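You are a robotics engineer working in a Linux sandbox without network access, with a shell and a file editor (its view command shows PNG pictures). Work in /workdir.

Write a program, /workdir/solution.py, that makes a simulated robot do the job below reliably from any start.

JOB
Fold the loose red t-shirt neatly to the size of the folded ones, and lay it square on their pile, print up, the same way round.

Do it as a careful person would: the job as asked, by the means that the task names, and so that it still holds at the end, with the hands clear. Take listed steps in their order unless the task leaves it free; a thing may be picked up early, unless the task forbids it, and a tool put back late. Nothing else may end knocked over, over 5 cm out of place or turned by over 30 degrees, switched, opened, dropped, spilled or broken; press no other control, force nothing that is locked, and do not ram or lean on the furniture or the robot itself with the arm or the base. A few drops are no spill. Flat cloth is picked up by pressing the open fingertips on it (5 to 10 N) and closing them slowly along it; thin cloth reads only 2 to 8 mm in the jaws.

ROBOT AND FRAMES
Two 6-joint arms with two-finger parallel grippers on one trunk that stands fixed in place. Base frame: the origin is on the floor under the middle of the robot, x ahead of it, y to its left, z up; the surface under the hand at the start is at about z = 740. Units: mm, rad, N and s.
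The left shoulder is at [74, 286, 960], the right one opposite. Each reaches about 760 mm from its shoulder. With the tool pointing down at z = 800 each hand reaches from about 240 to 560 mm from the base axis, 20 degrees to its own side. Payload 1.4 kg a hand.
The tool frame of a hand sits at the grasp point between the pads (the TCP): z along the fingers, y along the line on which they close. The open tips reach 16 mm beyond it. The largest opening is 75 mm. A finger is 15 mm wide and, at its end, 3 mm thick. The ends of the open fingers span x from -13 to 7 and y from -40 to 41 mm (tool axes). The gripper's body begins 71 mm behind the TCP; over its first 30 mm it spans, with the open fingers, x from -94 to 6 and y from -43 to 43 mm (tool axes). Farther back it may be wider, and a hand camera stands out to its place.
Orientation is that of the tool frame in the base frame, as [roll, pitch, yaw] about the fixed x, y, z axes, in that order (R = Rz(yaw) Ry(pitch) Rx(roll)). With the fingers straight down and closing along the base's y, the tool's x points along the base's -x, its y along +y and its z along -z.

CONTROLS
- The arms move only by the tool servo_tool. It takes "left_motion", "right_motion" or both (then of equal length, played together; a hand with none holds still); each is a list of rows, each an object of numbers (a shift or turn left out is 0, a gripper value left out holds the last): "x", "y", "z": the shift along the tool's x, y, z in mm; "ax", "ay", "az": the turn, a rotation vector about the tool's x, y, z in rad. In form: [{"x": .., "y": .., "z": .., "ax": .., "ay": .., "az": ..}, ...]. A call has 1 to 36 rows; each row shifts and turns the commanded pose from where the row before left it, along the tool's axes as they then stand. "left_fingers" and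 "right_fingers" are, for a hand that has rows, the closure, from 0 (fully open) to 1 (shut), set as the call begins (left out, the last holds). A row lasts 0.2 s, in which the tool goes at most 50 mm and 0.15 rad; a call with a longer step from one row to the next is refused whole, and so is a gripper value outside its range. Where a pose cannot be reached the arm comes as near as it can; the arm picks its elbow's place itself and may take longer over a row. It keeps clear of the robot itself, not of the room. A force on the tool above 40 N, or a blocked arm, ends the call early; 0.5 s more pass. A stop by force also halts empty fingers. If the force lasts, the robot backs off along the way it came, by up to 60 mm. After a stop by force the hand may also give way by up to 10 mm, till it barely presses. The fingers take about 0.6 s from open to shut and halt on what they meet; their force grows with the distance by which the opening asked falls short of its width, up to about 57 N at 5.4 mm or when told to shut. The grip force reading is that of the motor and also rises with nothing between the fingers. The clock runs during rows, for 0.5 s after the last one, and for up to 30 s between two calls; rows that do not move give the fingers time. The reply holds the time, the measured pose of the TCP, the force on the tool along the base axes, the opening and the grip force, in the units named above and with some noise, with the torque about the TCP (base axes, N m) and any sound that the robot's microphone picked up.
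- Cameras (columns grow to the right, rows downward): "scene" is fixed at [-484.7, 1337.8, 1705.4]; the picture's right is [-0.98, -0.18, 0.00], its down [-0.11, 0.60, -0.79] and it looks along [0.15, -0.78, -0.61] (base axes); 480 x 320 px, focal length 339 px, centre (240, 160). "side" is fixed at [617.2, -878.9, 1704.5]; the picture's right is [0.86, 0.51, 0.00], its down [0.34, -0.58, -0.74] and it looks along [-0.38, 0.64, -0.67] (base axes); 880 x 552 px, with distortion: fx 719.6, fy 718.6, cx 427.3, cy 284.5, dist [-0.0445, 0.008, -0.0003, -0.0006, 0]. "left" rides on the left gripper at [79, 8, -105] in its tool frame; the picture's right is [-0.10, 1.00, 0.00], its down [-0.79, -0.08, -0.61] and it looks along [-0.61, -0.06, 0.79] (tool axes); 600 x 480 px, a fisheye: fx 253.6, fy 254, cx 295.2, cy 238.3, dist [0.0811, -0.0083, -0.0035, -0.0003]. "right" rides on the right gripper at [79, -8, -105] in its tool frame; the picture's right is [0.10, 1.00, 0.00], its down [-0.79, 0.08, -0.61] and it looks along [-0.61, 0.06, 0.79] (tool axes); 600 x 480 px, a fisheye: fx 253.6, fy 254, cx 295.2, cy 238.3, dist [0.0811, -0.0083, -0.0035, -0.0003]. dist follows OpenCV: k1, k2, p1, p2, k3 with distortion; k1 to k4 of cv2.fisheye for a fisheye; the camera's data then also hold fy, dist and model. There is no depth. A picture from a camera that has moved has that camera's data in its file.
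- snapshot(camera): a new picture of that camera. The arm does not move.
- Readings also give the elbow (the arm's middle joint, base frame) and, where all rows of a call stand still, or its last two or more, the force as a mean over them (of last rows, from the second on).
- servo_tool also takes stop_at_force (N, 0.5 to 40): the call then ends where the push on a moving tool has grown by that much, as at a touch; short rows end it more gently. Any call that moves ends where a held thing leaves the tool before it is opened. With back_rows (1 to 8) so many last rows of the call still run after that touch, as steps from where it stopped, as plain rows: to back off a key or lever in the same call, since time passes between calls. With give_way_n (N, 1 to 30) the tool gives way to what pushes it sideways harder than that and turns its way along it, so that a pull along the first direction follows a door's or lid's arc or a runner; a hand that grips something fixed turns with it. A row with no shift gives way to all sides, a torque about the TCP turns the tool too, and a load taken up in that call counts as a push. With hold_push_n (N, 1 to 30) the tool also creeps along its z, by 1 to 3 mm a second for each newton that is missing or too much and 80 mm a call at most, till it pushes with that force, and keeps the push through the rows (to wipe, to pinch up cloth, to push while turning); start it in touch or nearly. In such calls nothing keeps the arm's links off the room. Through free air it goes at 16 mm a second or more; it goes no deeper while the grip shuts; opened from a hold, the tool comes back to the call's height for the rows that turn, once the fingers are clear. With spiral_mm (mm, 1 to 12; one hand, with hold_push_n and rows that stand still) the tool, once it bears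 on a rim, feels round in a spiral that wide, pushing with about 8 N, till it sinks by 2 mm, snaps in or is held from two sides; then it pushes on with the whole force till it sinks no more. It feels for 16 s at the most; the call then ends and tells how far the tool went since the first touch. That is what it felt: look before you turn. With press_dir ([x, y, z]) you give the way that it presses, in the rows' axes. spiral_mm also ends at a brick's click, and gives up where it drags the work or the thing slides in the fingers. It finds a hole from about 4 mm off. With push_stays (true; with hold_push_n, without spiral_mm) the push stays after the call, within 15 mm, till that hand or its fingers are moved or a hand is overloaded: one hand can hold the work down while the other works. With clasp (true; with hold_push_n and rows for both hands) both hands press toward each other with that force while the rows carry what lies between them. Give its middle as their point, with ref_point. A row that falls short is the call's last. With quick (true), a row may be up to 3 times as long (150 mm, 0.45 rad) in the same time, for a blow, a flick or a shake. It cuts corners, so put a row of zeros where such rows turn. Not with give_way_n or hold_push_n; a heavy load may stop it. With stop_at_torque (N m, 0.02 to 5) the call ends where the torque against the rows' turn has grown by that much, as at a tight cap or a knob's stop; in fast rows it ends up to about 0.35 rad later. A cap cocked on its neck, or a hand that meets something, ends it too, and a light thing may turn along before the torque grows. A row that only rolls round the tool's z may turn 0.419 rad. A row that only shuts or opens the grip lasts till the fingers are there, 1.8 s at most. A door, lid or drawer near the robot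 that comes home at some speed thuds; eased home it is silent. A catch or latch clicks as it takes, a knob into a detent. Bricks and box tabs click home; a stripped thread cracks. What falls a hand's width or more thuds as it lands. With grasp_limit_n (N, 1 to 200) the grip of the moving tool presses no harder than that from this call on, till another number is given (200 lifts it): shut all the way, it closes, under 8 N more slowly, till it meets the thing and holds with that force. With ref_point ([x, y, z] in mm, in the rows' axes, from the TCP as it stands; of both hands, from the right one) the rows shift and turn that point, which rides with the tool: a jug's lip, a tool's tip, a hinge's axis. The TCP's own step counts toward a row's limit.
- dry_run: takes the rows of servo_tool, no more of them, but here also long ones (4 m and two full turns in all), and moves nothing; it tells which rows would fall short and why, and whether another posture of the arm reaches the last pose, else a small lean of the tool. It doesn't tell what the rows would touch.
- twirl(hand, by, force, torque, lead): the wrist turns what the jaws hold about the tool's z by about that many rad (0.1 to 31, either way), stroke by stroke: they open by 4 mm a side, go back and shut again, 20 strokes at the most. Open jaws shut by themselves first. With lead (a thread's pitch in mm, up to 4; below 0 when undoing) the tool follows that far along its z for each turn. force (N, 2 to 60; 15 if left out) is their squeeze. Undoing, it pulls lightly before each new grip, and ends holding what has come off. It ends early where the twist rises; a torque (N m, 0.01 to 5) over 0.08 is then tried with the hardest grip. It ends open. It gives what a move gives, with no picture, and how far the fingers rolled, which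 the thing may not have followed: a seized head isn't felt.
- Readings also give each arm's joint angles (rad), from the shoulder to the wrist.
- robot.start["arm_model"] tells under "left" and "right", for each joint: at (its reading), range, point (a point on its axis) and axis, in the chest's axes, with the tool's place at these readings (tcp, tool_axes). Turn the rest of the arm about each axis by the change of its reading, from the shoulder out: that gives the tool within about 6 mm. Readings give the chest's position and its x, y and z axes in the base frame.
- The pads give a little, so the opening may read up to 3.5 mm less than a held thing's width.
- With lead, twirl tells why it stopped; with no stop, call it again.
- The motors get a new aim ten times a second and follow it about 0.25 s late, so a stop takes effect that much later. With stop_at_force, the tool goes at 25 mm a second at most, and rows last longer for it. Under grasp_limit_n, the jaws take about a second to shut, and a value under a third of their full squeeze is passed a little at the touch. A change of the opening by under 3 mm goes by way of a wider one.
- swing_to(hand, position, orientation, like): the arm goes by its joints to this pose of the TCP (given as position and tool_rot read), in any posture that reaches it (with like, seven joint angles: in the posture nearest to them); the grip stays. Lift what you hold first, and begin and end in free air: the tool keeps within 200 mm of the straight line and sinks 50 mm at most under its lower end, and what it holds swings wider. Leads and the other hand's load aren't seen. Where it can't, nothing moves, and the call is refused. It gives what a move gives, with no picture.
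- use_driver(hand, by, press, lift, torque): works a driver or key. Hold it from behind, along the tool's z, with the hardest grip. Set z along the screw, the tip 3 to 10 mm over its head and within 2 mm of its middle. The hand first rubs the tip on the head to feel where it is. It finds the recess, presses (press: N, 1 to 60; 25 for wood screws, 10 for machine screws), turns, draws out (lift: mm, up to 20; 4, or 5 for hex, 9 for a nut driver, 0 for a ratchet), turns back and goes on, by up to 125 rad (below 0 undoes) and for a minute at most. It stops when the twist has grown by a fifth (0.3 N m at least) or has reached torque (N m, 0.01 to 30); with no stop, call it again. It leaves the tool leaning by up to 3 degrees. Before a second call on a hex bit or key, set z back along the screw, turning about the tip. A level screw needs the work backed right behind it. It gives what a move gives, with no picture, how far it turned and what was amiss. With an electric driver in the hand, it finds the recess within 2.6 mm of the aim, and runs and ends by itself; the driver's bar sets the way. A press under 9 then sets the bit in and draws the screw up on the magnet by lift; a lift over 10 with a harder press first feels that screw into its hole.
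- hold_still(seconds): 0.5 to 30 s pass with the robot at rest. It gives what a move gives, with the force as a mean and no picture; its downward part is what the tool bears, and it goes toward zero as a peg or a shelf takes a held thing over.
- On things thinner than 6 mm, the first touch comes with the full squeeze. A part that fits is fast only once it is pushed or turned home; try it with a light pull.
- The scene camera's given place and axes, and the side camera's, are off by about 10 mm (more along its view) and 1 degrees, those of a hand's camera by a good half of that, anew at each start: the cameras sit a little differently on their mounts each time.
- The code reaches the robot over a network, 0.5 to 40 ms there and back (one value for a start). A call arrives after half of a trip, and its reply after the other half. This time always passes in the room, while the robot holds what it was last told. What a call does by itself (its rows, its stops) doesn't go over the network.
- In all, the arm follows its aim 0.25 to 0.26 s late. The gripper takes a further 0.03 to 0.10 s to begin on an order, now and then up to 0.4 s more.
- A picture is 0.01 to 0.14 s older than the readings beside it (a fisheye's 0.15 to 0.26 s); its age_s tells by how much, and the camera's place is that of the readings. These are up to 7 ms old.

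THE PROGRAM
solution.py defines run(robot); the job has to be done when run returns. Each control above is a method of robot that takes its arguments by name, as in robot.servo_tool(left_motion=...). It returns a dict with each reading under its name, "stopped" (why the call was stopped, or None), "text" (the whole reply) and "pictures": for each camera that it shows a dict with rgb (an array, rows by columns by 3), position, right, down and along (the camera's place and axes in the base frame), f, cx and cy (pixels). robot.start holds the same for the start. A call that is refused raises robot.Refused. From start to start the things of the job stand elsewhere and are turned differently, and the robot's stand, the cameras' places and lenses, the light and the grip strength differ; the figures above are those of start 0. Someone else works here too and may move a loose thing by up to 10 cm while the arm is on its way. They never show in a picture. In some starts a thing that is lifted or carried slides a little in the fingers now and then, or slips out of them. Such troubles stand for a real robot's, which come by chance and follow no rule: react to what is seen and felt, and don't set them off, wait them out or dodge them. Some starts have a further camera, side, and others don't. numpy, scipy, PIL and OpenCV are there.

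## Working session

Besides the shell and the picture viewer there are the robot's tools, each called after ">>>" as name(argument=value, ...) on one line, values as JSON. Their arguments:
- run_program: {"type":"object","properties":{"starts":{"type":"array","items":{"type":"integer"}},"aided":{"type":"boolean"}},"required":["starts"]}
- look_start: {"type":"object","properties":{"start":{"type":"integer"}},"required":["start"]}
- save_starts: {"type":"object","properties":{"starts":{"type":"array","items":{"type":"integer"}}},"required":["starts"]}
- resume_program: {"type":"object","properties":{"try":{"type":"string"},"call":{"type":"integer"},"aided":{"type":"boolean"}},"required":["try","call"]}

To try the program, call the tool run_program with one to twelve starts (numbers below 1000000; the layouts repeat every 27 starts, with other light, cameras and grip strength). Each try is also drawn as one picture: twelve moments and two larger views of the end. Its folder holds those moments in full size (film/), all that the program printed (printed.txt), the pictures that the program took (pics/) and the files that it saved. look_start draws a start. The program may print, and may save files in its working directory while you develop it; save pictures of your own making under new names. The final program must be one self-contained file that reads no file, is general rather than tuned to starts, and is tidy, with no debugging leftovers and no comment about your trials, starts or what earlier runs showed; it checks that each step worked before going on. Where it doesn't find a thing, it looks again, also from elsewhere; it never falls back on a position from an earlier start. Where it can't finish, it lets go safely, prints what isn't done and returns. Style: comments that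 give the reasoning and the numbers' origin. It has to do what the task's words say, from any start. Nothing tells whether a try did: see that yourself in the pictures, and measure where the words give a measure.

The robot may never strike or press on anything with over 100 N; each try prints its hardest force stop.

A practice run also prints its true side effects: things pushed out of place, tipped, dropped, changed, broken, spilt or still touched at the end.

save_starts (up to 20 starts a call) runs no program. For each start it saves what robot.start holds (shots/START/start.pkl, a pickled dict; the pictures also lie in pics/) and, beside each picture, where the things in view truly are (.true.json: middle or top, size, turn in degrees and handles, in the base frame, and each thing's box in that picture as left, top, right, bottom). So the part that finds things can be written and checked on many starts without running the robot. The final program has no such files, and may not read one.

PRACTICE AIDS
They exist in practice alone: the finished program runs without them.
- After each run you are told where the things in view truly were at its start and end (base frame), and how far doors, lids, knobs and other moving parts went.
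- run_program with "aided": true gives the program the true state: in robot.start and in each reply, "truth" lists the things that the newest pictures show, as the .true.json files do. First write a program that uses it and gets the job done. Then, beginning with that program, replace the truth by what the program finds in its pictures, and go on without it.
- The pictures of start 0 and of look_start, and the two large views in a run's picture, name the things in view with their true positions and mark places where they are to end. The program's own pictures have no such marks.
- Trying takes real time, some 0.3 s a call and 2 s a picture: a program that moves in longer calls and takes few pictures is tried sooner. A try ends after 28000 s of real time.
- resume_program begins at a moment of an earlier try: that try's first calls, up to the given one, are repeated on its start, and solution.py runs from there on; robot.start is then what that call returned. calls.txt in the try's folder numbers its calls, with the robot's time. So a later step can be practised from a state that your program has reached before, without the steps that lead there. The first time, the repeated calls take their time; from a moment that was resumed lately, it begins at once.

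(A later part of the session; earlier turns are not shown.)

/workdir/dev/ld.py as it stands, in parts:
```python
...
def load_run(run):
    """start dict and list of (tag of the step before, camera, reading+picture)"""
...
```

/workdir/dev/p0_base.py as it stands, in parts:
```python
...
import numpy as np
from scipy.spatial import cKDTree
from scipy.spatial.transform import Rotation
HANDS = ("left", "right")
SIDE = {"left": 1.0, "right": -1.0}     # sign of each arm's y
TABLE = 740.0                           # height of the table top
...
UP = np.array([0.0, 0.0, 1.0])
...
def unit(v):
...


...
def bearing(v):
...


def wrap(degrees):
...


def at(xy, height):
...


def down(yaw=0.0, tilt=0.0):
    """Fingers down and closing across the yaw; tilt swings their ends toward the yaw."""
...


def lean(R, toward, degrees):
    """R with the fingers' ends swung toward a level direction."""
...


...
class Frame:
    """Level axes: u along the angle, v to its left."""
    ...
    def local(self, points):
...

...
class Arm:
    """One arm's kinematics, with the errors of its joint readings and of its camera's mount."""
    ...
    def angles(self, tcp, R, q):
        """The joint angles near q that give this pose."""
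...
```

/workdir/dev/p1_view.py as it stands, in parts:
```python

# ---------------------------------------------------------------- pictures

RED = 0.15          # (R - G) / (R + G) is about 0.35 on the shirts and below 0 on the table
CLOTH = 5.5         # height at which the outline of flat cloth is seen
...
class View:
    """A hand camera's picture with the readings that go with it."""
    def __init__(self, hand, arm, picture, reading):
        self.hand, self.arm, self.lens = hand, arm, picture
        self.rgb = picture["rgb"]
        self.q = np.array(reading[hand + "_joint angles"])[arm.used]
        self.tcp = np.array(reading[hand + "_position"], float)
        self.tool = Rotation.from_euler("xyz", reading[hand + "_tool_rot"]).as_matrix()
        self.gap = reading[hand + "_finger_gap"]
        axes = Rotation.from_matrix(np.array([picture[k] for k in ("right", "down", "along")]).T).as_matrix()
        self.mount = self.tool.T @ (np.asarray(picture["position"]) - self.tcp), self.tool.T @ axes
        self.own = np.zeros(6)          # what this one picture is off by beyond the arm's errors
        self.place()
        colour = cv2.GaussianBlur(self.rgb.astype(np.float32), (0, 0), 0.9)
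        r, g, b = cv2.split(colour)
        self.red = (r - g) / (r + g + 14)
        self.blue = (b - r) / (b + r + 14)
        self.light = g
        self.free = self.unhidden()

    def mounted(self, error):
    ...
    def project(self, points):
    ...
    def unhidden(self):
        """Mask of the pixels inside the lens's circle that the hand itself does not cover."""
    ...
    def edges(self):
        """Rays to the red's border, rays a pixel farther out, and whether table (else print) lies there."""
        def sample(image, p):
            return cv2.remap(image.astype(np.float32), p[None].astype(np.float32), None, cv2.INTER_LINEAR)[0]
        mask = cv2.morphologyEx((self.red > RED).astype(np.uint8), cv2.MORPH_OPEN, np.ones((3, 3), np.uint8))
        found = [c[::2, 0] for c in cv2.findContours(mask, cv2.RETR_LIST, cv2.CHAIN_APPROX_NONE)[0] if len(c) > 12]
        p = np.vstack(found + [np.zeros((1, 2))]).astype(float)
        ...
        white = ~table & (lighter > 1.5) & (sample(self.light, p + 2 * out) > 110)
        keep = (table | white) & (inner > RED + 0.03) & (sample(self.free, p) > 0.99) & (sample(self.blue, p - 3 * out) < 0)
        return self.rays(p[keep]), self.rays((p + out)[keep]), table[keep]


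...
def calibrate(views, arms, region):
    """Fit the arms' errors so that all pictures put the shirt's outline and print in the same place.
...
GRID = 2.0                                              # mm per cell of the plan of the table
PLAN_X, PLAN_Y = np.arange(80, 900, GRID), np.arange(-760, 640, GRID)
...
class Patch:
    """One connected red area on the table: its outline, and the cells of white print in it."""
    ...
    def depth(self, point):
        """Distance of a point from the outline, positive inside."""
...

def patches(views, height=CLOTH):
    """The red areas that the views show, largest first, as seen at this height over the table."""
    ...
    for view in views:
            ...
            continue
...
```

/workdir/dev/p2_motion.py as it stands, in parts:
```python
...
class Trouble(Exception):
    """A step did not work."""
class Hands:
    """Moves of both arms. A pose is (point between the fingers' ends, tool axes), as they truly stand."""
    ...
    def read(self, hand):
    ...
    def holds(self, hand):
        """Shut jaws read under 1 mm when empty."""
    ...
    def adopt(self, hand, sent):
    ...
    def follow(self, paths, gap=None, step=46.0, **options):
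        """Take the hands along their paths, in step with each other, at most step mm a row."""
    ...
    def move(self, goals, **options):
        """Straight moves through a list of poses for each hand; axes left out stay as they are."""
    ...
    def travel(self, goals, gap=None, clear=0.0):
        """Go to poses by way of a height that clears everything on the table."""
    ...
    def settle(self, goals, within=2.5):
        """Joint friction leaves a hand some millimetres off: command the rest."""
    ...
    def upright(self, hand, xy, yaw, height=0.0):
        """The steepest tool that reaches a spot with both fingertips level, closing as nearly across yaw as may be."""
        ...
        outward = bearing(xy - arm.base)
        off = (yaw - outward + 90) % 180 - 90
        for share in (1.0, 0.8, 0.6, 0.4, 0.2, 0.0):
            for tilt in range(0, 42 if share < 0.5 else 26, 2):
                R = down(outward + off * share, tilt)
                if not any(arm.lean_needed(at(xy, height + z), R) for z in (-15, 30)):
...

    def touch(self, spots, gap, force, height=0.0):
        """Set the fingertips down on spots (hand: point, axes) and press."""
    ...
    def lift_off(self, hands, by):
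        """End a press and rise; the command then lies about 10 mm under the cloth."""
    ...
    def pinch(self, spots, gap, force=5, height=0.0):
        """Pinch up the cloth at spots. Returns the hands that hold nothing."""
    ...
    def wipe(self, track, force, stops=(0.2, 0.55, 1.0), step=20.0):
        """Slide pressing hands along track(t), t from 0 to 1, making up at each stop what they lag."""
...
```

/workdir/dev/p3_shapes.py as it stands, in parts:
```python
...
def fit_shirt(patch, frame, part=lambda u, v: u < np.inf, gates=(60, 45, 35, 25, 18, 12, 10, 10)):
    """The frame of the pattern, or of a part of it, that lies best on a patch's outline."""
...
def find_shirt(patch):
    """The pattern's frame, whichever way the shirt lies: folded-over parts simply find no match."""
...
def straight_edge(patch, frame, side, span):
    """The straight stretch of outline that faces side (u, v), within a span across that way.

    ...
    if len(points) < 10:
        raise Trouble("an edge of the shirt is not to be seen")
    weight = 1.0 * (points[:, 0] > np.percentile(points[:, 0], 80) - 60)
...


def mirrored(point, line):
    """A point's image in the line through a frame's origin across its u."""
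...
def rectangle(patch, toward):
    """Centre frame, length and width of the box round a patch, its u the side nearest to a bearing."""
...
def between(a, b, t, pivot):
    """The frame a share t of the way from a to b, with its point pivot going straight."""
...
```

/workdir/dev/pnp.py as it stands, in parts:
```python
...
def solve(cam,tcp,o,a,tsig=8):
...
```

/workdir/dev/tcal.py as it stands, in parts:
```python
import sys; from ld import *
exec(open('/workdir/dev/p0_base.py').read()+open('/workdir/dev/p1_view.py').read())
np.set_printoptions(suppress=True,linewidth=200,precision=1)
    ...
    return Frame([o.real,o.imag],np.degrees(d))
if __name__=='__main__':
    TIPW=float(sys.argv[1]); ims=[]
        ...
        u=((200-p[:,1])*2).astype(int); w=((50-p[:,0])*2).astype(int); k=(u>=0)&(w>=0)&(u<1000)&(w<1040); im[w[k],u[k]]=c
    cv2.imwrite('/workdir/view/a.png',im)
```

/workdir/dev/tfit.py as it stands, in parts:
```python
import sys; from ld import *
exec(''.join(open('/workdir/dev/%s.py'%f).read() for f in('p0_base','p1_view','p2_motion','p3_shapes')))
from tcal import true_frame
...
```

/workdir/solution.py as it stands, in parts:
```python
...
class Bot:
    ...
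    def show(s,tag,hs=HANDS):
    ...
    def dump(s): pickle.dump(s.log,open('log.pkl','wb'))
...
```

```bash
cd /workdir; python3 - <<'EOF'
s=open('dev/p1_view.py').read()
a=s.index('def patches(views')
s=s[:a]+'''def plan(views, height):
    """Masks over the plan's cells at this height: red, bare table, white print, and seen at all."""
    cells = np.stack(np.meshgrid(PLAN_X, PLAN_Y, [TABLE + height], indexing="ij"), -1)[:, :, 0]
    red, table, white, known = np.zeros((4,) + cells.shape[:2], bool)
    for view in views:
        pixels = view.project(cells).astype(np.float32)
        redness, blueness, light, free = (cv2.remap(image.astype(np.float32), pixels, None, cv2.INTER_LINEAR)
                                          for image in (view.red, view.blue, view.light, view.unhidden()))
        free = (free > 0.99) & (np.linalg.norm(cells[..., :2] - view.position[:2], axis=-1) < 2.2 * (view.position[2] - TABLE))
        is_red, is_blue = free & (redness > RED), free & (redness < RED) & (blueness > 0.05)
        if not is_red.any() or not is_blue.any():
            continue
        red |= is_red
        white |= free & ~is_red & (blueness < 0.05) & (light > 1.6 * np.median(light[is_red]))
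        table |= is_blue & (light > 0.4 * np.median(light[is_blue]))
        known |= free
    return red, table, white, known


def patches(views, height=CLOTH):
    """The red areas that the views show, largest first, as seen at this height over the table."""
    red, table, white, known = plan(views, height)
    # A raised edge hides the table behind it from one side only: what any view shows as table is table.
    cloth, kernel = (red & ~table).astype(np.uint8), np.ones((3, 3), np.uint8)
    cloth = cv2.morphologyEx(cv2.morphologyEx(cloth, cv2.MORPH_CLOSE, kernel), cv2.MORPH_OPEN, kernel)
    contours = cv2.findContours(cloth, cv2.RETR_EXTERNAL, cv2.CHAIN_APPROX_NONE)[0]
    found = [Patch(c, white, known) for c in contours if cv2.contourArea(c) * GRID**2 > 4000]
    return sorted(found, key=lambda patch: -patch.area)


def front_edge(views):
    """The x at which the table top begins."""
    table = cv2.morphologyEx(plan(views, 0.0)[1].astype(np.uint8), cv2.MORPH_OPEN, np.ones((7, 7), np.uint8))
    table = table[:, np.abs(PLAN_Y) < 400]
    return float(np.percentile(PLAN_X[np.argmax(table[:, table.any(0)], 0)], 30))
'''
s=s.replace("        self.free = self.unhidden()\n","")
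s=s.replace("(sample(self.free, p) > 0.99)","(sample(self.unhidden(), p) > 0.99)")
open('dev/p1_view.py','w').write(s)
s=open('dev/p0_base.py').read()
s=s.replace("from scipy.spatial import cKDTree","from scipy.spatial import ConvexHull, cKDTree")
open('dev/p0_base.py','w').write(s)
s=open('dev/p2_motion.py').read()
s=s.replace('''        off = (yaw - outward + 90) % 180 - 90
''','''        off = wrap(yaw - outward)
        if abs(off) > 110:      # the hand rolls 118 degrees either way, and the jaws are alike turned half round
            off = wrap(off + 180)
''')
s=s.replace("R = down(outward + off * share, tilt)","R = down(outward + off * share, tilt if abs(off * share) < 90 else -tilt)")
open('dev/p2_motion.py','w').write(s)
EOF
cat > dev/p4_job.py <<'EOF'


# ---------------------------------------------------------------- the job

# Places to look from, for the left hand and mirrored for the right: fingertips' x, y, z, yaw, tilt.
SURVEY = (335, 290, 1085, -42, 30)
CLOSER = (330, 230, 1040, -50, 12)
# High and low, near and far and turned both ways, so that each joint's error shows.
CALIBRATION = ((380, 150, 880, -5, 0), (540, 150, 850, -75, 0), (300, 170, 830, -85, 0), (430, 170, 860, 40, 0),
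               (400, 140, 820, -30, 0), (470, 190, 1020, -30, 20), CLOSER)
FOLD = 100.0        # the long folds lie this far from the shirt's middle
V = {}


class Job:
    def __init__(self, robot):
        self.hands = Hands(robot)

    # ---- looking

    def look_from(self, place):
        x, y, z, yaw, tilt = place
        self.hands.travel({hand: (np.array([x, y * SIDE[hand], z]), down(yaw * SIDE[hand], tilt)) for hand in HANDS})
        return self.hands.look()

    def shirt_in(self, views, near, height=CLOTH):
        found = patches(views, height)
        if not found:
            raise Trouble("the shirt is not to be seen")
        return max(found, key=lambda patch: patch.depth(near))

    def survey(self):
        hands = self.hands
        views = [View(hand, hands.arms[hand], hands.reading["pictures"][hand], hands.reading) for hand in HANDS]
        views += self.look_from(SURVEY)
        sides = ConvexHull(patches(views[-2:])[0].points).equations
        for place in CALIBRATION + (SURVEY,):
            views += self.look_from(place)
        self.misfit = calibrate(views, hands.arms, lambda p, margin: (p @ sides[:, :2].T + sides[:, 2]).max(1) < margin + 20)
        for hand in HANDS:
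            hands.adopt(hand, hands.sent[hand])
        self.patch, *others = patches(views[-4:])
        self.shirt, _ = find_shirt(self.patch)
        self.front = front_edge(views[-2:])
        middle = self.patch.centre[1]
        self.pile_patch = max((other for other in others if other.centre[1] < middle), key=lambda patch: patch.area)
        self.free = (self.pile_patch.points[:, 1].max(),
                     min([other.points[:, 1].min() for other in others if middle < other.centre[1] and other.centre[0] < 650] + [500]))

    # ---- sliding

    def slide(self, start, goal, spots, pivot, yaws, force=3, gap=16):
        """Press on spots (u, v) of the cloth and slide it from one frame to another."""
        def track(t):
            frame = between(start, goal, t, pivot)
            return {hand: (frame(*spot), down(yaws[hand] + wrap(goal.angle - start.angle) * t)) for hand, spot in spots.items()}
        self.hands.touch(track(0.0), gap, force)
        self.hands.wipe(track, force)
        self.hands.lift_off(spots, 25)

    def bring_near(self):
        """Turn the collar toward the right hand, so that each hand reaches one end of the shirt's right side."""
        y = np.clip(-190, self.free[0] + 75, max(self.free[1] - 500, self.free[0] + 75))
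        goal = Frame(Frame((515 + max(0, self.front - 200), y), -55)(30, FOLD), -55)
        turned = wrap(goal.angle - self.shirt.angle)
        self.slide(self.shirt, goal, V.get("spots", {"left": (-320, 115), "right": (-95, -140)}), (-210, 0),
                   {"left": -25 - turned / 2, "right": 25 - turned / 2})
        self.patch = self.shirt_in(self.look_from(CLOSER), goal(-210, 0))
        self.shirt, _ = fit_shirt(self.patch, goal)

    # ---- first long fold

    def take_shoulder(self):
        hands = self.hands
        top, _ = fit_shirt(self.patch, self.shirt, lambda u, v: (u > -100) & (v < 110), (25, 18, 12, 10))
        spot = top(-32, -FOLD)
        if hands.pinch({"right": (spot, hands.upright("right", spot, top.angle + 172))}, V.get("g1", 30)):
            raise Trouble("the shoulder was not caught")
        self.grips = {"right": spot}

    def open_hem(self):
        hands, shirt = self.hands, self.shirt
        low, _ = fit_shirt(self.patch, shirt, lambda u, v: u < -90, (25, 18, 12, 10))
        crease = straight_edge(self.patch, low, np.array([-1.0, 0]), (-150, 120))
        tip = mirrored(low(HEM[0], -HEM[1]), crease)
        start, end = tip + V.get("in", 14) * low.v, low(HEM[0], V.get("v", -125))
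        way = unit(end - start)
        start, end = start - 24 * way, end + 28 * way
        R = hands.aim["right"][1]
        hands.move({"right": [(at(self.grips["right"], 10), lean(R, way, 25))]})
        def track(t):
            return {"left": (start + (end - start) * t, down(bearing(-way), -6 - 14 * min(1, 2 * t)))}
        hands.touch(track(0.0), V.get("gap", 30), 2)
        hands.wipe(track, 2, stops=(0.5, 1.0))
        hands.lift_off(["left"], 30)
        self.shirt = Frame(Frame(self.grips["right"], low.angle)(32, FOLD), low.angle)
        hands.move({"left": [(at(self.shirt(-330, -40), 230), down(self.shirt.angle, 0))], "right": [(at(self.grips["right"], 12), R)]})
        self.patch = self.shirt_in(hands.look(["left"]), self.shirt(-300, -50))

    def take_hem(self):
        hands = self.hands
        hem = straight_edge(self.patch, self.shirt, np.array([-1.0, 0]), (-150, -50))
        side = straight_edge(self.patch, self.shirt, np.array([0, -1.0]), (-390, -250))
        spot = np.linalg.solve([hem.u, side.u], [hem.u @ hem.origin - 22, side.u @ side.origin - (HEM[1] - FOLD)])
        if hands.pinch({"left": (spot, hands.upright("left", spot, bearing(self.grips["right"] - spot)))}, V.get("g1", 30)):
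            raise Trouble("the hem was not caught")
        self.grips["left"] = spot

    def turn_over(self):
        hands, grips = self.hands, self.grips
        ridge = Frame((grips["left"] + grips["right"]) / 2, bearing(grips["right"] - grips["left"]))
        half = np.linalg.norm(grips["right"] - grips["left"]) / 2 + 4
        y = np.clip(0, self.free[0] + 260, max(self.free[1] - 260, self.free[0] + 260))
        near = max(225, self.front + 15)
        yaws = {hand: bearing(-hands.aim[hand][1][:2, 0]) for hand in HANDS}
        def poses(*way):
            return {hand: [(at(Frame(middle, angle)(-SIDE[hand] * half, 0), height), down(yaws[hand] + angle - ridge.angle))
                           for middle, angle, height in way] for hand in HANDS}
        hands.move(poses((ridge.origin, ridge.angle, 60), (ridge.origin - [30, 0], ridge.angle - 10, 170),
                         ((near + 75, y), -78, 300), ((near, y), -90, 372)), step=35)
        if not all(hands.holds(hand) for hand in HANDS):
            raise Trouble("the shirt slipped")
        far = near + 385
        goals = poses(((near + 30, y), -90, 342), ((near + 235, y), -90, 130), ((far - 35, y), -90, 22), ((far, y), -90, 14))
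        hands.move(goals, step=30)
        hands.settle({hand: goals[hand][-1][0] - UP * 6 for hand in HANDS}, within=4)
        hands.stay(HANDS, gap=26)
        self.shirt = Frame((far - FOLD, y - half - 28), -90)
        self.patch = self.shirt_in(self.look_from(CLOSER), self.shirt(-210, 0))
        self.shirt, _ = fit_shirt(self.patch, self.shirt, lambda u, v: v < 80)

    # ---- second long fold

    def fold_side(self):
        hands, shirt, patch = self.hands, self.shirt, self.patch
        crease = straight_edge(patch, shirt, np.array([0, 1.0]), (-380, -50))
        gap, bite = V.get("g2", 32), V.get("bite", 20)
        top, _ = fit_shirt(patch, shirt, lambda u, v: (u > -190) & (v < -150), (30, 20, 12, 10))
        low, _ = fit_shirt(patch, shirt, lambda u, v: (u < -260) & (v < 0), (30, 20, 12, 10))
        inward = {"right": unit(top.v - 0.27 * top.u), "left": low.v}
        edges = {"right": top(CUFF[0], -CUFF[1]) + 6 * inward["right"], "left": low(HEM[0] + 17, -HEM[1])}
        spots = {hand: edges[hand] + (bite - gap / 2) * inward[hand] for hand in HANDS}
        if hands.pinch({hand: (spots[hand], hands.upright(hand, spots[hand], bearing(inward[hand]) - 90 * SIDE[hand])) for hand in HANDS}, gap):
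            raise Trouble("the side was not caught")
        line = Frame(crease(-V.get("width", 192) - (gap / 2 - 3), 0), crease.angle)
        paths = {}
        for hand in HANDS:
            end = mirrored(spots[hand], line) - V.get("roll", 8) * line.u
            paths[hand] = self.arc(hand, spots[hand], end, 0.33 * np.linalg.norm(end - spots[hand]), 20)
        hands.follow(paths, step=28)
        hands.settle({hand: paths[hand][-1][0] for hand in HANDS}, within=4)
        hands.stay(HANDS, gap=26)
        self.patch = self.shirt_in(self.look_from(CLOSER), shirt(-210, 0), 12)
        self.strip, self.length, self.width = rectangle(self.patch, shirt.angle)

    def arc(self, hand, start, end, height, last):
        tip, R = self.hands.aim[hand]
        t = np.linspace(0, 1, 11)[1:]
        along, up = 0.5 * t + 0.25 * (1 - np.cos(np.pi * t)), np.abs(np.sin(np.pi * t))**0.8
        return [(at(start + (end - start) * a, 12 + (last - 12) * s + height * b), R) for s, a, b in zip(t, along, up)]

    # ---- cross fold

    def turn_strip(self):
        goal = Frame((max(235, self.front + 20) + self.length / 2, np.clip(0, self.free[0] + 260, self.strip.origin[1] + 200)), 180)
        self.slide(self.strip, goal, {"left": (-110, -65), "right": (110, 65)}, (0, 0), {"left": 10, "right": 65})
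        self.patch = self.shirt_in(self.look_from(CLOSER), goal.origin, 12)
        self.strip, self.length, self.width = rectangle(self.patch, 180)

    def fold_across(self):
        hands, strip = self.hands, self.strip
        gap, bite = 32, 22
        spots = {}
        for hand in HANDS:
            v = -SIDE[hand] * (self.width / 2 - 22)
            points = strip.local(self.patch.points)
            edge = points[(np.abs(points[:, 1] - v) < 8) & (points[:, 0] > 0), 0].mean()
            spots[hand] = strip(edge - bite + gap / 2, v)
        if hands.pinch({hand: (spots[hand], down(strip.angle + 90 * SIDE[hand], V.get("tilt", 26))) for hand in HANDS}, gap, height=6):
            raise Trouble("the shoulders were not caught")
        def poses(*way):
            return {hand: [(at(spots[hand] - strip.u * d, z), None) for d, z in way] for hand in HANDS}
        hands.move(poses((10, 60), (V.get("back", 70), 225)), step=30)
        hem = self.shirt_in(hands.look(), strip(-60, 0), 8)
        end = V.get("end", 340)
        hands.move(poses((V.get("back", 70) + 70, 190), (end - 40, 70), (end, 32)), step=25)
        hands.stay(HANDS, gap=26)
        self.patch = self.shirt_in(self.look_from(CLOSER), strip(0, 0), 20)
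        self.packet, self.length, self.width = rectangle(self.patch, 0)

    STEPS = ("survey", "bring_near", "take_shoulder", "open_hem", "take_hem", "turn_over", "fold_side", "turn_strip", "fold_across")
EOF
cat > dev/dbg.py <<'EOF'


# ================================================================ development only
import pickle, base64, sys, traceback, zlib
np.set_printoptions(suppress=True, linewidth=200, precision=1)
_T = []
def note(*a):
    if not _T: _T.append(open('trace.txt', 'w'))
    print(*a, file=_T[0]); _T[0].flush()
NECKS={0:(601,24),1:(672,46),2:(650,-153),3:(647,0),4:(649,78),5:(691,38),6:(590,-37),7:(566,-78),8:(624,140),9:(591,68),10:(700,-25),11:(722,11),12:(611,-126),13:(621,103),14:(631,94),15:(629,55),16:(678,95),17:(621,-5),18:(656,71),19:(660,46),20:(645,42),21:(601,62),22:(603,75),23:(769,-117),24:(644,77),25:(695,86),26:(629,97)}
class Spy:
    def __init__(s, r): s.r = r; s.start = r.start; s.Refused = r.Refused; s.n = 0; s.step = ''; s.truth = {}; s.t0 = time.time(); s.job = None; s.k = 0; s.views = []; s.keep(r.start)
    def keep(s, o):
        for t in o.get('truth', []): s.truth[t['name'] + ('2' if 'folded' in t['name'] and t['centre'][2] < 760 else '')] = t
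    def servo_tool(s, **a):
        o = s.r.servo_tool(**a); s.n += 1; s.keep(o); H = s.job.hands; H.reading.update(o)
        f = sys._getframe(1); who = []
        while f and f.f_code.co_name != 'run': who.append(f.f_code.co_name); f = f.f_back
        line = f"{s.n:3d} t={o['clock']:5.1f} r={time.time()-s.t0:4.0f} {'.'.join(w for w in who[::-1] if w not in ('servo','follow','move'))}"
        for h in HANDS:
            if h + '_motion' in a:
                line += f" | {h[0]} n{len(a[h+'_motion'])} {(H.tip(h)-[0,0,TABLE]).round().astype(int)} off{(H.read(h)[0]-H.sent[h][0]).round().astype(int)} F{np.round(o[h+'_force']).astype(int)} g{o[h+'_finger_gap']}"
        note(line, o['stopped'] or '', *[l for l in o['text'].split('\n') if 'reach' in l or 'short' in l])
        return o
    def snapshot(s, camera):
        o = s.r.snapshot(camera=camera); s.n += 1; s.keep(o); return o
    def __getattr__(s, k): return getattr(s.r, k)
def ortho(v, h, X, Y):
    cells = np.stack(np.meshgrid(X, Y, [TABLE + h], indexing='ij'), -1)[:, :, 0]
    px = v.project(cells).astype(np.float32); free = cv2.remap(v.unhidden().astype(np.float32), px, None, cv2.INTER_LINEAR) > .99
    d = np.linalg.norm(cells - v.position, axis=-1)
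    return cv2.remap(v.rgb, px, None, cv2.INTER_CUBIC), np.where(free, d / (v.position[2] - TABLE) * d, 1e9)
def record(views, tag):
    s = SPY[0]; s.k += 1
    s.views.append((s.k, s.step, tag, s.n, [dict(v.__dict__, red=None, blue=None, light=None, rgb=cv2.imencode('.png', v.rgb)[1], lens={k: x for k, x in v.lens.items() if k != 'rgb'}, arm=None, error=v.arm.error.copy()) for v in views], dict(s.truth)))
_look = Hands.look
def look(self, hands=HANDS):
    views = _look(self, hands); record(views, 'look'); return views
Hands.look = look
def spy_side():
    s = SPY[0]
    if 'side' in s.cams: s.snapshot('side'); note('    side picture, call', s.n)
def peek(H, hands): H.look(list(hands))
_stay = Hands.stay
def stay(self, hands, rows=1, gap=None, **o):
    if PEEK and gap is not None: peek(self, hands)
    _stay(self, hands, rows, gap, **o)
    if PEEK and gap: peek(self, hands); spy_side()
Hands.stay = stay
SPY = []
def state(job):
    pack = lambda x: ('F', x.origin, x.angle) if isinstance(x, Frame) else ('P', x.__dict__) if isinstance(x, Patch) else ('x', x)
    H = job.hands
    return dict(job={k: pack(x) for k, x in job.__dict__.items() if k != 'hands'}, sent=dict(H.sent), aim=dict(H.aim), arms={h: dict(H.arms[h].__dict__) for h in HANDS},
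                reading={k: x for k, x in H.reading.items() if k not in ('pictures', 'truth')}, n=SPY[0].n, cams=SPY[0].cams, layout=SPY[0].layout, truth=dict(SPY[0].truth))
def restore(robot, S):
    job = Job.__new__(Job); H = job.hands = Hands.__new__(Hands); H.robot = robot; H.sent = S['sent']; H.aim = S['aim']; H.reading = S['reading']; H.arms = {}
    for h in HANDS: H.arms[h] = Arm.__new__(Arm); H.arms[h].__dict__.update(S['arms'][h])
    for k, x in S['job'].items():
        if x[0] == 'P': p = Patch.__new__(Patch); p.__dict__.update(x[1])
        setattr(job, k, Frame(*x[1:]) if x[0] == 'F' else p if x[0] == 'P' else x[1])
    return job
def run(robot):
    s = Spy(robot); SPY[:] = [s]; steps = list(Job.STEPS); saved = {}
    if robot.start.get('clock', 1) > 0.5 or 'arm_model' not in robot.start:
        here = np.r_[robot.start.get('left_position', [0]*3), robot.start.get('right_position', [0]*3)]; now = robot.start.get('clock', 0)
        step, S = min(pickle.loads(zlib.decompress(base64.b64decode(CHECKPOINTS))), key=lambda c: np.abs(np.r_[c[1]['reading']['left_position'], c[1]['reading']['right_position']] - here).sum() + abs(c[1]['reading']['clock'] - now))
        job = restore(s, S); s.n = S['n']; s.cams = S['cams']; s.layout = S['layout']; s.truth = dict(S['truth'], **s.truth); steps = steps[steps.index(step):]; note('resumed', step, s.layout, list(robot.start), here, S['reading']['left_position'])
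    else:
        job = Job(s); s.cams = list(robot.start['pictures']); T = s.truth.get('red t-shirt')
        s.layout = min(NECKS, key=lambda k: np.hypot(*(np.array(NECKS[k]) - T['neck'][:2]))) if T else -1
    s.job = job; V.update(VARIANTS.get(s.layout, {})); note('layout', s.layout, V)
    try:
        for step in steps:
            s.step = step; saved[step] = state(job); note('==', step, 'after call', s.n)
            getattr(job, step)()
            note('   ', {k: (x.origin.round().tolist(), round(x.angle, 1)) if isinstance(x, Frame) else np.round(x, 1).tolist() for k, x in job.__dict__.items() if isinstance(x, (Frame, float, tuple)) or k == 'misfit' and step == 'survey'})
            T = s.truth.get('red t-shirt')
            if T: note('    TRUTH', *[(k, T.get(k)) for k in ('own_corners', 'neck', 'top_z')])
            if step == V.get('until', UNTIL): break
        saved['end'] = state(job)
    except Exception:
        print(s.step, traceback.format_exc()[-700:]); note(traceback.format_exc())
        try: job.hands.stay(HANDS, gap=40); job.look_from(CLOSER)
        except Exception: pass
    finally:
        pickle.dump(dict(saved=saved, views=s.views, arms={h: job.hands.arms[h].__dict__ for h in HANDS}), open('log.pkl', 'wb'))
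EOF
cat > dev/mk.py <<'EOF'
# mk.py [run:step ...] : build the development solution, with checkpoints to resume from
import sys,pickle,base64,zlib,os
os.chdir('/workdir'); C=[]
for a in sys.argv[1:]:
    run,step=a.split(':'); step,_,as_=step.partition('='); S=pickle.load(open(f'runs/{run}/log.pkl','rb'))['saved'][step]; C.append((as_ or step,S)); print(run,step,'call',S['n'])
src=''.join(open(f'dev/{f}.py').read() for f in('p0_base','p1_view','p2_motion','p3_shapes','p4_job','dbg','var'))
open('solution.py','w').write(src+'CHECKPOINTS=%r\n'%base64.b64encode(zlib.compress(pickle.dumps(C))))
EOF
cat > dev/var.py <<'EOF'
PEEK = True; UNTIL = None
VARIANTS = {0: dict(), 7: dict(gap=70, v=-112, **{'in': 22}), 10: dict(gap=50, v=-120, spots={"left": (-300, 60), "right": (-130, -130)})}
EOF
cat > dev/show.py <<'EOF'
# show.py out cols mm_per_px regex runs... : plan views of a run's looks ("step k" matched by regex); env BOX=x0,x1,y0,y1  H=height RAW=1
import sys,re,os,pickle
exec(''.join(open('/workdir/dev/%s.py'%f).read() for f in('p0_base','p1_view','p2_motion','p3_shapes')))
def load(run):
    L=pickle.load(open(f'/workdir/runs/{run}/log.pkl','rb')); out=[]
    for k,step,tag,n,vs,truth in L['views']:
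        views=[]
        for d in vs:
            arm=Arm.__new__(Arm); arm.__dict__.update(L['arms'][d['hand']]); v=View.__new__(View); v.__dict__.update(d); v.arm=arm; v.rgb=cv2.imdecode(d['rgb'],1); v.place(); views.append(v)
        out.append((k,step,n,views,truth))
    return L,out
def colours(v):
    r,g,b=cv2.split(cv2.GaussianBlur(v.rgb.astype(np.float32),(0,0),0.9)); v.red=(r-g)/(r+g+14); v.blue=(b-r)/(b+r+14); v.light=g; return v
def ortho(v,h,X,Y):
    cells=np.stack(np.meshgrid(X,Y,[TABLE+h],indexing='ij'),-1)[:,:,0]
    px=v.project(cells).astype(np.float32); free=cv2.remap(v.unhidden().astype(np.float32),px,None,cv2.INTER_LINEAR)>.99
    d=np.linalg.norm(cells-v.position,axis=-1); im=cv2.remap(v.rgb,px,None,cv2.INTER_CUBIC).astype(np.float32)
    red=(im[...,0]>1.5*im[...,1])&free
    if red.sum()>50: im*=200/np.percentile(im[...,0][red],70)
    return np.clip(im,0,255).astype(np.uint8),np.where(free,d/(v.position[2]-TABLE)*d,1e9)
def mosaic(views,h,box,s):
    X=np.arange(box[1],box[0],-s); Y=np.arange(box[3],box[2],-s); o=[ortho(v,h,X,Y) for v in views]
    w=np.array([a[1] for a in o]); im=np.take_along_axis(np.array([a[0] for a in o]),w.argmin(0)[None,...,None],0)[0]; im[w.min(0)>1e8]=0
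    im=np.ascontiguousarray(im[...,::-1])
    for x in range(0,900,100):
        for y in range(-800,700,100):
            c=(int((box[3]-y)/s),int((box[1]-x)/s)); cv2.drawMarker(im,c,(0,255,255) if y==0 and x==400 else (255,255,255),cv2.MARKER_CROSS,5)
    return im
def sheet(ims,cols,out):
    H=max(i.shape[0] for i in ims); W=max(i.shape[1] for i in ims); ims=[np.pad(i,((0,H-i.shape[0]+2),(0,W-i.shape[1]+2),(0,0))) for i in ims]
    while len(ims)%cols: ims.append(ims[0]*0)
    cv2.imwrite(out,np.vstack([np.hstack(ims[i:i+cols]) for i in range(0,len(ims),cols)]))
if __name__=='__main__':
    out,cols,s,rx=sys.argv[1],int(sys.argv[2]),float(sys.argv[3]),sys.argv[4]; ims=[]
    box=[float(x) for x in os.environ.get('BOX','130,760,-340,380').split(',')]
    for run in sys.argv[5:]:
        L,looks=load(run); last={}
        for k,step,n,views,truth in looks: last[step]=k
        for k,step,n,views,truth in looks:
            name=f"{step} {k}"+(' last' if last[step]==k else '')
            if not re.search(rx,name): continue
            if os.environ.get('RAW'):
                for v in views:
                    x0,y0,x1,y1=[int(x) for x in os.environ.get('CROP','100,40,500,360').split(',')]
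                    im=v.rgb[y0:y1,x0:x1,::-1].astype(np.float32); im=(255*np.clip(im/np.percentile(im,99.5),0,1)**.75).astype(np.uint8); im=cv2.resize(im,None,fx=1/s,fy=1/s,interpolation=cv2.INTER_CUBIC)
                    cv2.putText(im,f'{run[:3]}/{run[9:]} {name} {v.hand[0]}',(4,14),0,0.45,(0,255,255),1); ims.append(im)
                continue
            im=mosaic(views,float(os.environ.get('H',6)),box,s); cv2.putText(im,f'{run[:3]}/{run[9:]} {name}',(4,14),0,0.45,(0,255,255),1); ims.append(im)
    sheet(ims,cols,'/workdir/view/'+out+'.png')
EOF
python3 dev/mk.py
cat > dev/fake2.py <<'EOF'
# fake2.py run : run solution.py against a kinematic stand-in that replays a run's calibration pictures and then draws nothing new
import sys,os,importlib.util,numpy as np; sys.path.insert(0,'/workdir/dev')
from ld import *
from scipy.spatial.transform import Rotation as Rot
st,Vs=load_run('/workdir/runs/010_start'+sys.argv[1]); os.chdir('/tmp')
sp=importlib.util.spec_from_file_location('sol','/workdir/solution.py'); m=importlib.util.module_from_spec(sp); sp.loader.exec_module(m)
class Fake:
    Refused=Exception
    def __init__(s):
        s.start=st; s.t=0; s.arm={h:m.Arm(st['arm_model'][h],np.array(st['chest position'])) for h in m.HANDS}; s.q={h:np.array(st[h+'_joint angles']) for h in m.HANDS}
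        s.p={h:[np.array(st[h+'_position'],float),Rot.from_euler('xyz',st[h+'_tool_rot']).as_matrix()] for h in m.HANDS}
    def servo_tool(s,**a):
        n=set()
        for h in s.p:
            rows=a.get(h+'_motion')
            if rows is None: continue
            n.add(len(rows)); assert 1<=len(rows)<=36; assert 0<=a.get(h+'_fingers',0)<=1; A=s.arm[h]
            for r in rows:
                d=np.array([r.get(k,0) for k in 'xyz']); w=np.array([r.get(k,0) for k in('ax','ay','az')])
                assert np.linalg.norm(d)<=50 and np.linalg.norm(w)<=.15,(d,w)
                s.p[h][0]=s.p[h][0]+s.p[h][1]@d; s.p[h][1]=s.p[h][1]@Rot.from_rotvec(w).as_matrix()
                q=s.q[h][A.used]=A.angles(*s.p[h],s.q[h][A.used])
                if (q<A.range[:,0]).any() or (q>A.range[:,1]).any(): m.note('   LIMIT',h,q,s.p[h][0])
        assert len(n)==1; s.t+=n.pop()*.2+.5
        o={k:v for k,v in st.items() if k not in('pictures','truth')}; o.update(stopped=None,text='',clock=s.t)
        for h,(p,R) in s.p.items(): o[h+'_position']=list(p); o[h+'_tool_rot']=list(Rot.from_matrix(R).as_euler('xyz')); o[h+'_finger_gap']=3.0; o[h+'_joint angles']=s.q[h].copy()
        return o
    def snapshot(s,camera):
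        if camera not in s.p: return dict(pictures={})
        p,R=s.p[camera]; r=min((r for _,c,r in Vs if c==camera),key=lambda r:np.linalg.norm(p-r[camera+'_position'])+100*np.linalg.norm(R-Rot.from_euler('xyz',r[camera+'_tool_rot']).as_matrix()))
        return dict(pictures=r['pictures'])
m.run(Fake()); print(open('/tmp/trace.txt').read())
EOF
python3 dev/fake2.py 0 2>&1 | cut -c1-220 | tail -120
```

```text
layout 0 {}
== survey after call 0
  1 t=  1.9 r=   0 survey.look_from.travel | l n7 [335 290 345] off[0 0 0] F[0 0 0] g3.0 | r n7 [ 335 -290  345] off[0 0 0] F[0 0 0] g3.0 
  4 t=  3.6 r=   1 survey.look_from.travel | l n6 [380 150 140] off[0 0 0] F[0 0 0] g3.0 | r n6 [ 380 -150  140] off[0 0 0] F[0 0 0] g3.0 
  7 t=  5.9 r=   1 survey.look_from.travel | l n9 [540 150 110] off[0 0 0] F[0 0 0] g3.0 | r n9 [ 540 -150  110] off[0 0 0] F[0 0 0] g3.0 
 10 t=  7.6 r=   2 survey.look_from.travel | l n6 [300 170  90] off[0 0 0] F[0 0 0] g3.0 | r n6 [ 300 -170   90] off[0 0 0] F[0 0 0] g3.0 
 13 t= 11.3 r=   2 survey.look_from.travel | l n16 [430 170 120] off[0 0 0] F[0 0 0] g3.0 | r n16 [ 430 -170  120] off[0 0 0] F[0 0 0] g3.0 
 16 t= 13.6 r=   3 survey.look_from.travel | l n9 [400 140  80] off[0 0 0] F[0 0 0] g3.0 | r n9 [ 400 -140   80] off[0 0 0] F[0 0 0] g3.0 
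 19 t= 15.1 r=   3 survey.look_from.travel | l n5 [470 190 280] off[0 0 0] F[0 0 0] g3.0 | r n5 [ 470 -190  280] off[0 0 0] F[0 0 0] g3.0 
 22 t= 16.4 r=   4 survey.look_from.travel | l n4 [330 230 300] off[0 0 0] F[0 0 0] g3.0 | r n4 [ 330 -230  300] off[0 0 0] F[0 0 0] g3.0 
 25 t= 17.5 r=   4 survey.look_from.travel | l n3 [335 290 345] off[0 0 0] F[0 0 0] g3.0 | r n3 [ 335 -290  345] off[0 0 0] F[0 0 0] g3.0 
    {'misfit': [1.0, 0.9, 0.8, 0.7, 0.8, 0.7, 0.6, 0.9, 0.8, 0.7, 0.7, 0.8, 1.1, 0.7, 0.8, 0.6, 0.7, 0.7, 0.8, 0.7], 'shirt': ([603.0, 24.0], 13.9), 'front': 108.0, 'free': [-349.0, 329.0]}
    TRUTH ('own_corners', [[177.0, 99.0, 756.0], [415.0, -131.0, 749.0], [579.0, -242.0, 743.0], [469.0, 28.0, 748.0]]) ('neck', [601.0, 24.0, 742.0]) ('top_z', 759.0)
== bring_near after call 27
 28 t= 20.0 r=   9 bring_near.slide.touch.travel | l n10 [265  59  17] off[0 0 0] F[0 0 0] g3.0 | r n10 [ 545 -135   17] off[0 0 0] F[0 0 0] g3.0 
 29 t= 22.1 r=   9 bring_near.slide.touch.stay.stay | l n8 [265  59  17] off[0 0 0] F[0 0 0] g3.0 | r n8 [ 545 -135   17] off[0 0 0] F[0 0 0] g3.0 
 30 t= 23.2 r=   9 bring_near.slide.wipe | l n3 [308  96  17] off[0 0 0] F[0 0 0] g3.0 | r n3 [ 533 -158   17] off[0 0 0] F[0 0 0] g3.0 
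 31 t= 24.9 r=   9 bring_near.slide.wipe | l n6 [398 146  17] off[0 0 0] F[0 0 0] g3.0 | r n6 [ 499 -179   16] off[0 0 0] F[0 0 0] g3.0 
 32 t= 26.8 r=   9 bring_near.slide.wipe | l n7 [525 171  17] off[0 0 0] F[0 0 0] g3.0 | r n7 [ 445 -160   16] off[0 0 0] F[0 0 0] g3.0 
 33 t= 27.7 r=   9 bring_near.slide.lift_off | l n2 [525 171  52] off[ 0  0 10] F[0 0 0] g3.0 | r n2 [ 445 -160   51] off[ 0  0 10] F[0 0 0] g3.0 
 34 t= 30.0 r=   9 bring_near.look_from.travel | l n9 [330 230 297] off[ 0  0 -3] F[0 0 0] g3.0 | r n9 [ 330 -230  297] off[ 0  0 -3] F[0 0 0] g3.0 
    {'shirt': ([606.0, -205.0], -70.5), 'front': 108.0, 'free': [-349.0, 329.0]}
    TRUTH ('own_corners', [[177.0, 99.0, 756.0], [415.0, -131.0, 749.0], [579.0, -242.0, 743.0], [469.0, 28.0, 748.0]]) ('neck', [601.0, 24.0, 742.0]) ('top_z', 759.0)
== take_shoulder after call 36
 37 t= 32.1 r=   9 take_shoulder.pinch.touch.travel | r n8 [ 502 -213   14] off[ 0  0 -3] F[0 0 0] g3.0 
 38 t= 34.2 r=   9 take_shoulder.pinch.touch.stay.stay | r n8 [ 502 -213   14] off[ 0  0 -3] F[0 0 0] g3.0 
 40 t= 34.9 r=  10 take_shoulder.pinch.stay.stay | r n1 [ 502 -213   14] off[ 0  0 -3] F[0 0 0] g3.0 
 41 t= 35.6 r=  10 take_shoulder.pinch.lift_off | r n1 [ 502 -213   35] off[ 0  0 10] F[0 0 0] g3.0 
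    {'shirt': ([606.0, -205.0], -70.5), 'front': 108.0, 'free': [-349.0, 329.0]}
    TRUTH ('own_corners', [[177.0, 99.0, 756.0], [415.0, -131.0, 749.0], [579.0, -242.0, 743.0], [469.0, 28.0, 748.0]]) ('neck', [601.0, 24.0, 742.0]) ('top_z', 759.0)
== open_hem after call 41
 42 t= 36.9 r=  10 open_hem | r n4 [ 502 -213    7] off[ 0  0 -3] F[0 0 0] g3.0 
   LIMIT left [ 0.7  0.   2.3  0.8  1.6 -2.1] [302.  148.6 864.4]
   LIMIT left [ 0.7  0.   2.3  0.7  1.6 -2.2] [299.9 142.4 851. ]
   LIMIT left [ 0.7  0.1  2.4  0.6  1.6 -2.3] [297.8 136.3 837.6]
   LIMIT left [ 0.7  0.1  2.4  0.5  1.6 -2.4] [296.2 132.  815. ]
   LIMIT left [ 0.7  0.3  2.5  0.3  1.6 -2.4] [295.8 132.4 770.3]
 43 t= 41.0 r=  10 open_hem.touch.travel | l n18 [298 134  14] off[ 0  0 -3] F[0 0 0] g3.0 
   LIMIT left [ 0.7  0.3  2.5  0.3  1.6 -2.4] [295.8 132.4 770.3]
   LIMIT left [ 0.7  0.3  2.5  0.3  1.6 -2.4] [295.8 132.4 770.3]
   LIMIT left [ 0.7  0.3  2.5  0.3  1.6 -2.4] [295.8 132.4 770.3]
   LIMIT left [ 0.7  0.3  2.5  0.3  1.6 -2.4] [295.8 132.4 770.3]
   LIMIT left [ 0.7  0.3  2.5  0.3  1.6 -2.4] [295.8 132.4 770.3]
   LIMIT left [ 0.7  0.3  2.5  0.3  1.6 -2.4] [295.8 132.4 770.3]
   LIMIT left [ 0.7  0.3  2.5  0.3  1.6 -2.4] [295.8 132.4 770.3]
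   LIMIT left [ 0.7  0.3  2.5  0.3  1.6 -2.4] [295.8 132.4 770.3]
 44 t= 43.1 r=  10 open_hem.touch.stay.stay | l n8 [298 134  14] off[ 0  0 -3] F[0 0 0] g3.0 
   LIMIT left [ 0.7  0.3  2.5  0.2  1.7 -2.4] [315.8 132.7 769.8]
   LIMIT left [ 0.7  0.3  2.6 -0.   1.8 -2.4] [335.7 132.9 769.3]
 45 t= 44.0 r=  10 open_hem.wipe | l n2 [342 134  14] off[ 0  0 -3] F[0 0 0] g3.0 
   LIMIT left [ 0.7  0.4  2.5 -0.   1.8 -2.5] [350.3 133.  769.1]
   LIMIT left [ 0.7  0.4  2.5  0.   1.8 -2.5] [364.8 133.1 769.1]
   LIMIT left [ 0.6  0.4  2.4  0.   1.8 -2.5] [379.3 133.2 769. ]
 46 t= 45.1 r=  10 open_hem.wipe | l n3 [385 134  14] off[ 0  0 -3] F[0 0 0] g3.0 
   LIMIT left [ 0.6  0.4  2.4  0.1  1.8 -2.5] [379.4 133.1 788.9]
   LIMIT left [ 0.6  0.3  2.4  0.2  1.8 -2.5] [379.6 133.  808.8]
 47 t= 46.0 r=  10 open_hem.lift_off | l n2 [385 134  54] off[ 0  0 10] F[0 0 0] g3.0 
   LIMIT left [ 0.6  0.3  2.3  0.3  1.8 -2.4] [386.3 129.9 820.9]
   LIMIT left [ 0.7  0.3  2.2  0.4  1.8 -2.2] [393.  126.9 833.1]
   LIMIT left [ 0.7  0.3  2.1  0.6  1.8 -2.1] [399.7 123.8 845.3]
 48 t= 49.3 r=  10 open_hem | l n14 [472  89 227] off[ 0  0 -3] F[0 0 0] g3.0 | r n14 [ 502 -213    9] off[ 0  0 -3] F[0 0 0] g3.0 
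    {'shirt': ([607.0, -214.0], -72.9), 'front': 108.0, 'free': [-349.0, 329.0]}
    TRUTH ('own_corners', [[177.0, 99.0, 756.0], [415.0, -131.0, 749.0], [579.0, -242.0, 743.0], [469.0, 28.0, 748.0]]) ('neck', [601.0, 24.0, 742.0]) ('top_z', 759.0)
== take_hem after call 49
 50 t= 51.4 r=  10 take_hem.pinch.touch.travel | l n8 [236  95  14] off[ 0  0 -3] F[0 0 0] g3.0 
 51 t= 53.5 r=  10 take_hem.pinch.touch.stay.stay | l n8 [236  95  14] off[ 0  0 -3] F[0 0 0] g3.0 
 53 t= 54.2 r=  11 take_hem.pinch.stay.stay | l n1 [236  95  14] off[ 0  0 -3] F[0 0 0] g3.0 
 54 t= 54.9 r=  11 take_hem.pinch.lift_off | l n1 [236  95  36] off[ 0  0 10] F[0 0 0] g3.0 
    {'shirt': ([607.0, -214.0], -72.9), 'front': 108.0, 'free': [-349.0, 329.0]}
    TRUTH ('own_corners', [[177.0, 99.0, 756.0], [415.0, -131.0, 749.0], [579.0, -242.0, 743.0], [469.0, 28.0, 748.0]]) ('neck', [601.0, 24.0, 742.0]) ('top_z', 759.0)
== turn_over after call 54
 55 t= 58.2 r=  11 turn_over | l n14 [225 208 369] off[ 0  0 -3] F[0 0 0] g3.0 | r n14 [ 225 -208  369] off[ 0  0 -3] F[0 0 0] g3.0 
 56 t= 62.5 r=  11 turn_over | l n19 [610 208  11] off[ 0  0 -3] F[0 0 0] g3.0 | r n19 [ 610 -208   11] off[ 0  0 -3] F[0 0 0] g3.0 
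 59 t= 63.2 r=  12 turn_over.stay.stay | l n1 [610 208  11] off[ 0  0 -3] F[0 0 0] g3.0 | r n1 [ 610 -208   11] off[ 0  0 -3] F[0 0 0] g3.0 
 62 t= 65.7 r=  12 turn_over.look_from.travel | l n10 [330 230 297] off[ 0  0 -3] F[0 0 0] g3.0 | r n10 [ 330 -230  297] off[ 0  0 -3] F[0 0 0] g3.0 
    {'shirt': ([513.0, -234.0], -93.2), 'front': 108.0, 'free': [-349.0, 329.0]}
    TRUTH ('own_corners', [[177.0, 99.0, 756.0], [415.0, -131.0, 749.0], [579.0, -242.0, 743.0], [469.0, 28.0, 748.0]]) ('neck', [601.0, 24.0, 742.0]) ('top_z', 759.0)
== fold_side after call 64
 65 t= 67.6 r=  13 fold_side.pinch.touch.travel | l n7 [365 178  14] off[ 0  0 -3] F[0 0 0] g3.0 | r n7 [ 288 -111   14] off[ 0  0 -3] F[0 0 0] g3.0 
 66 t= 69.7 r=  13 fold_side.pinch.touch.stay.stay | l n8 [365 178  14] off[ 0  0 -3] F[0 0 0] g3.0 | r n8 [ 288 -111   14] off[ 0  0 -3] F[0 0 0] g3.0 
 69 t= 70.4 r=  13 fold_side.pinch.stay.stay | l n1 [365 178  14] off[ 0  0 -3] F[0 0 0] g3.0 | r n1 [ 288 -111   14] off[ 0  0 -3] F[0 0 0] g3.0 
 70 t= 71.1 r=  13 fold_side.pinch.lift_off | l n1 [365 178  36] off[ 0  0 10] F[0 0 0] g3.0 | r n1 [ 288 -111   36] off[ 0  0 10] F[0 0 0] g3.0 
 71 t= 73.6 r=  13 fold_side | l n10 [395 180  17] off[ 0  0 -3] F[0 0 0] g3.0 | r n10 [507 -97  17] off[ 0  0 -3] F[0 0 0] g3.0 
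 74 t= 74.3 r=  14 fold_side.stay.stay | l n1 [395 180  17] off[ 0  0 -3] F[0 0 0] g3.0 | r n1 [507 -97  17] off[ 0  0 -3] F[0 0 0] g3.0 
 77 t= 76.6 r=  14 fold_side.look_from.travel | l n9 [330 230 297] off[ 0  0 -3] F[0 0 0] g3.0 | r n9 [ 330 -230  297] off[ 0  0 -3] F[0 0 0] g3.0 
    {'shirt': ([513.0, -234.0], -93.2), 'front': 108.0, 'free': [-349.0, 329.0], 'strip': ([398.0, -54.0], -87.2), 'length': 372.9, 'width': 403.3}
    TRUTH ('own_corners', [[177.0, 99.0, 756.0], [415.0, -131.0, 749.0], [579.0, -242.0, 743.0], [469.0, 28.0, 748.0]]) ('neck', [601.0, 24.0, 742.0]) ('top_z', 759.0)
== turn_strip after call 79
 80 t= 78.9 r=  15 turn_strip.slide.touch.travel | l n9 [328  53  14] off[ 0  0 -3] F[0 0 0] g3.0 | r n9 [ 468 -161   14] off[ 0  0 -3] F[0 0 0] g3.0 
 81 t= 81.0 r=  15 turn_strip.slide.touch.stay.stay | l n8 [328  53  14] off[ 0  0 -3] F[0 0 0] g3.0 | r n8 [ 468 -161   14] off[ 0  0 -3] F[0 0 0] g3.0 
 82 t= 82.1 r=  15 turn_strip.slide.wipe | l n3 [370  80  14] off[ 0  0 -3] F[0 0 0] g3.0 | r n3 [ 435 -167   13] off[ 0  0 -3] F[0 0 0] g3.0 
 83 t= 83.6 r=  15 turn_strip.slide.wipe | l n5 [450  98  14] off[ 0  0 -3] F[0 0 0] g3.0 | r n5 [ 372 -146   13] off[ 0  0 -3] F[0 0 0] g3.0 
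 84 t= 85.3 r=  15 turn_strip.slide.wipe | l n6 [531  65  13] off[ 0  0 -3] F[0 0 0] g3.0 | r n6 [311 -65  13] off[ 0  0 -3] F[0 0 0] g3.0 
 85 t= 86.2 r=  15 turn_strip.slide.lift_off | l n2 [531  65  48] off[ 0  0 10] F[0 0 0] g3.0 | r n2 [311 -65  48] off[ 0  0 10] F[0 0 0] g3.0 
 86 t= 88.9 r=  15 turn_strip.look_from.travel | l n11 [330 230 297] off[ 0  0 -3] F[0 0 0] g3.0 | r n11 [ 330 -230  297] off[ 0  0 -3] F[0 0 0] g3.0 
    {'shirt': ([513.0, -234.0], -93.2), 'front': 108.0, 'free': [-349.0, 329.0], 'strip': ([397.0, -53.0], 182.5), 'length': 403.3, 'width': 372.8}
    TRUTH ('own_corners', [[177.0, 99.0, 756.0], [415.0, -131.0, 749.0], [579.0, -242.0, 743.0], [469.0, 28.0, 748.0]]) ('neck', [601.0, 24.0, 742.0]) ('top_z', 759.0)
== fold_across after call 88
 89 t= 91.0 r=  16 fold_across.pinch.touch.travel | l n8 [234 104  20] off[ 0  0 -3] F[0 0 0] g3.0 | r n8 [ 354 -220   19] off[ 0  0 -3] F[0 0 0] g3.0 
 90 t= 93.1 r=  16 fold_across.pinch.touch.stay.stay | l n8 [234 104  20] off[ 0  0 -3] F[0 0 0] g3.0 | r n8 [ 354 -220   19] off[ 0  0 -3] F[0 0 0] g3.0 
 93 t= 93.8 r=  16 fold_across.pinch.stay.stay | l n1 [234 104  20] off[ 0  0 -3] F[0 0 0] g3.0 | r n1 [ 354 -220   19] off[ 0  0 -3] F[0 0 0] g3.0 
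 94 t= 94.5 r=  16 fold_across.pinch.lift_off | l n1 [234 104  42] off[ 0  0 10] F[0 0 0] g3.0 | r n1 [ 354 -220   41] off[ 0  0 10] F[0 0 0] g3.0 
 95 t= 96.4 r=  16 fold_across | l n7 [304 107 222] off[ 0  0 -3] F[0 0 0] g3.0 | r n7 [ 424 -217  221] off[ 0  0 -3] F[0 0 0] g3.0 
 98 t= 99.7 r=  17 fold_across | l n14 [573 119  29] off[ 0  0 -3] F[0 0 0] g3.0 | r n14 [ 694 -205   29] off[ 0  0 -3] F[0 0 0] g3.0 
101 t=100.4 r=  17 fold_across.stay.stay | l n1 [573 119  29] off[ 0  0 -3] F[0 0 0] g3.0 | r n1 [ 694 -205   29] off[ 0  0 -3] F[0 0 0] g3.0 
104 t=103.1 r=  18 fold_across.look_from.travel | l n11 [330 230 297] off[ 0  0 -3] F[0 0 0] g3.0 | r n11 [ 330 -230  296] off[ 0  0 -3] F[0 0 0] g3.0 
    {'shirt': ([513.0, -234.0], -93.2), 'front': 108.0, 'free': [-349.0, 329.0], 'strip': ([397.0, -53.0], 182.5), 'length': 381.8, 'width': 385.2, 'packet': ([408.0, -60.0], 10.0)}
    TRUTH ('own_corners', [[177.0, 99.0, 756.0], [415.0, -131.0, 749.0], [579.0, -242.0, 743.0], [469.0, 28.0, 748.0]]) ('neck', [601.0, 24.0, 742.0]) ('top_z', 759.0)
```

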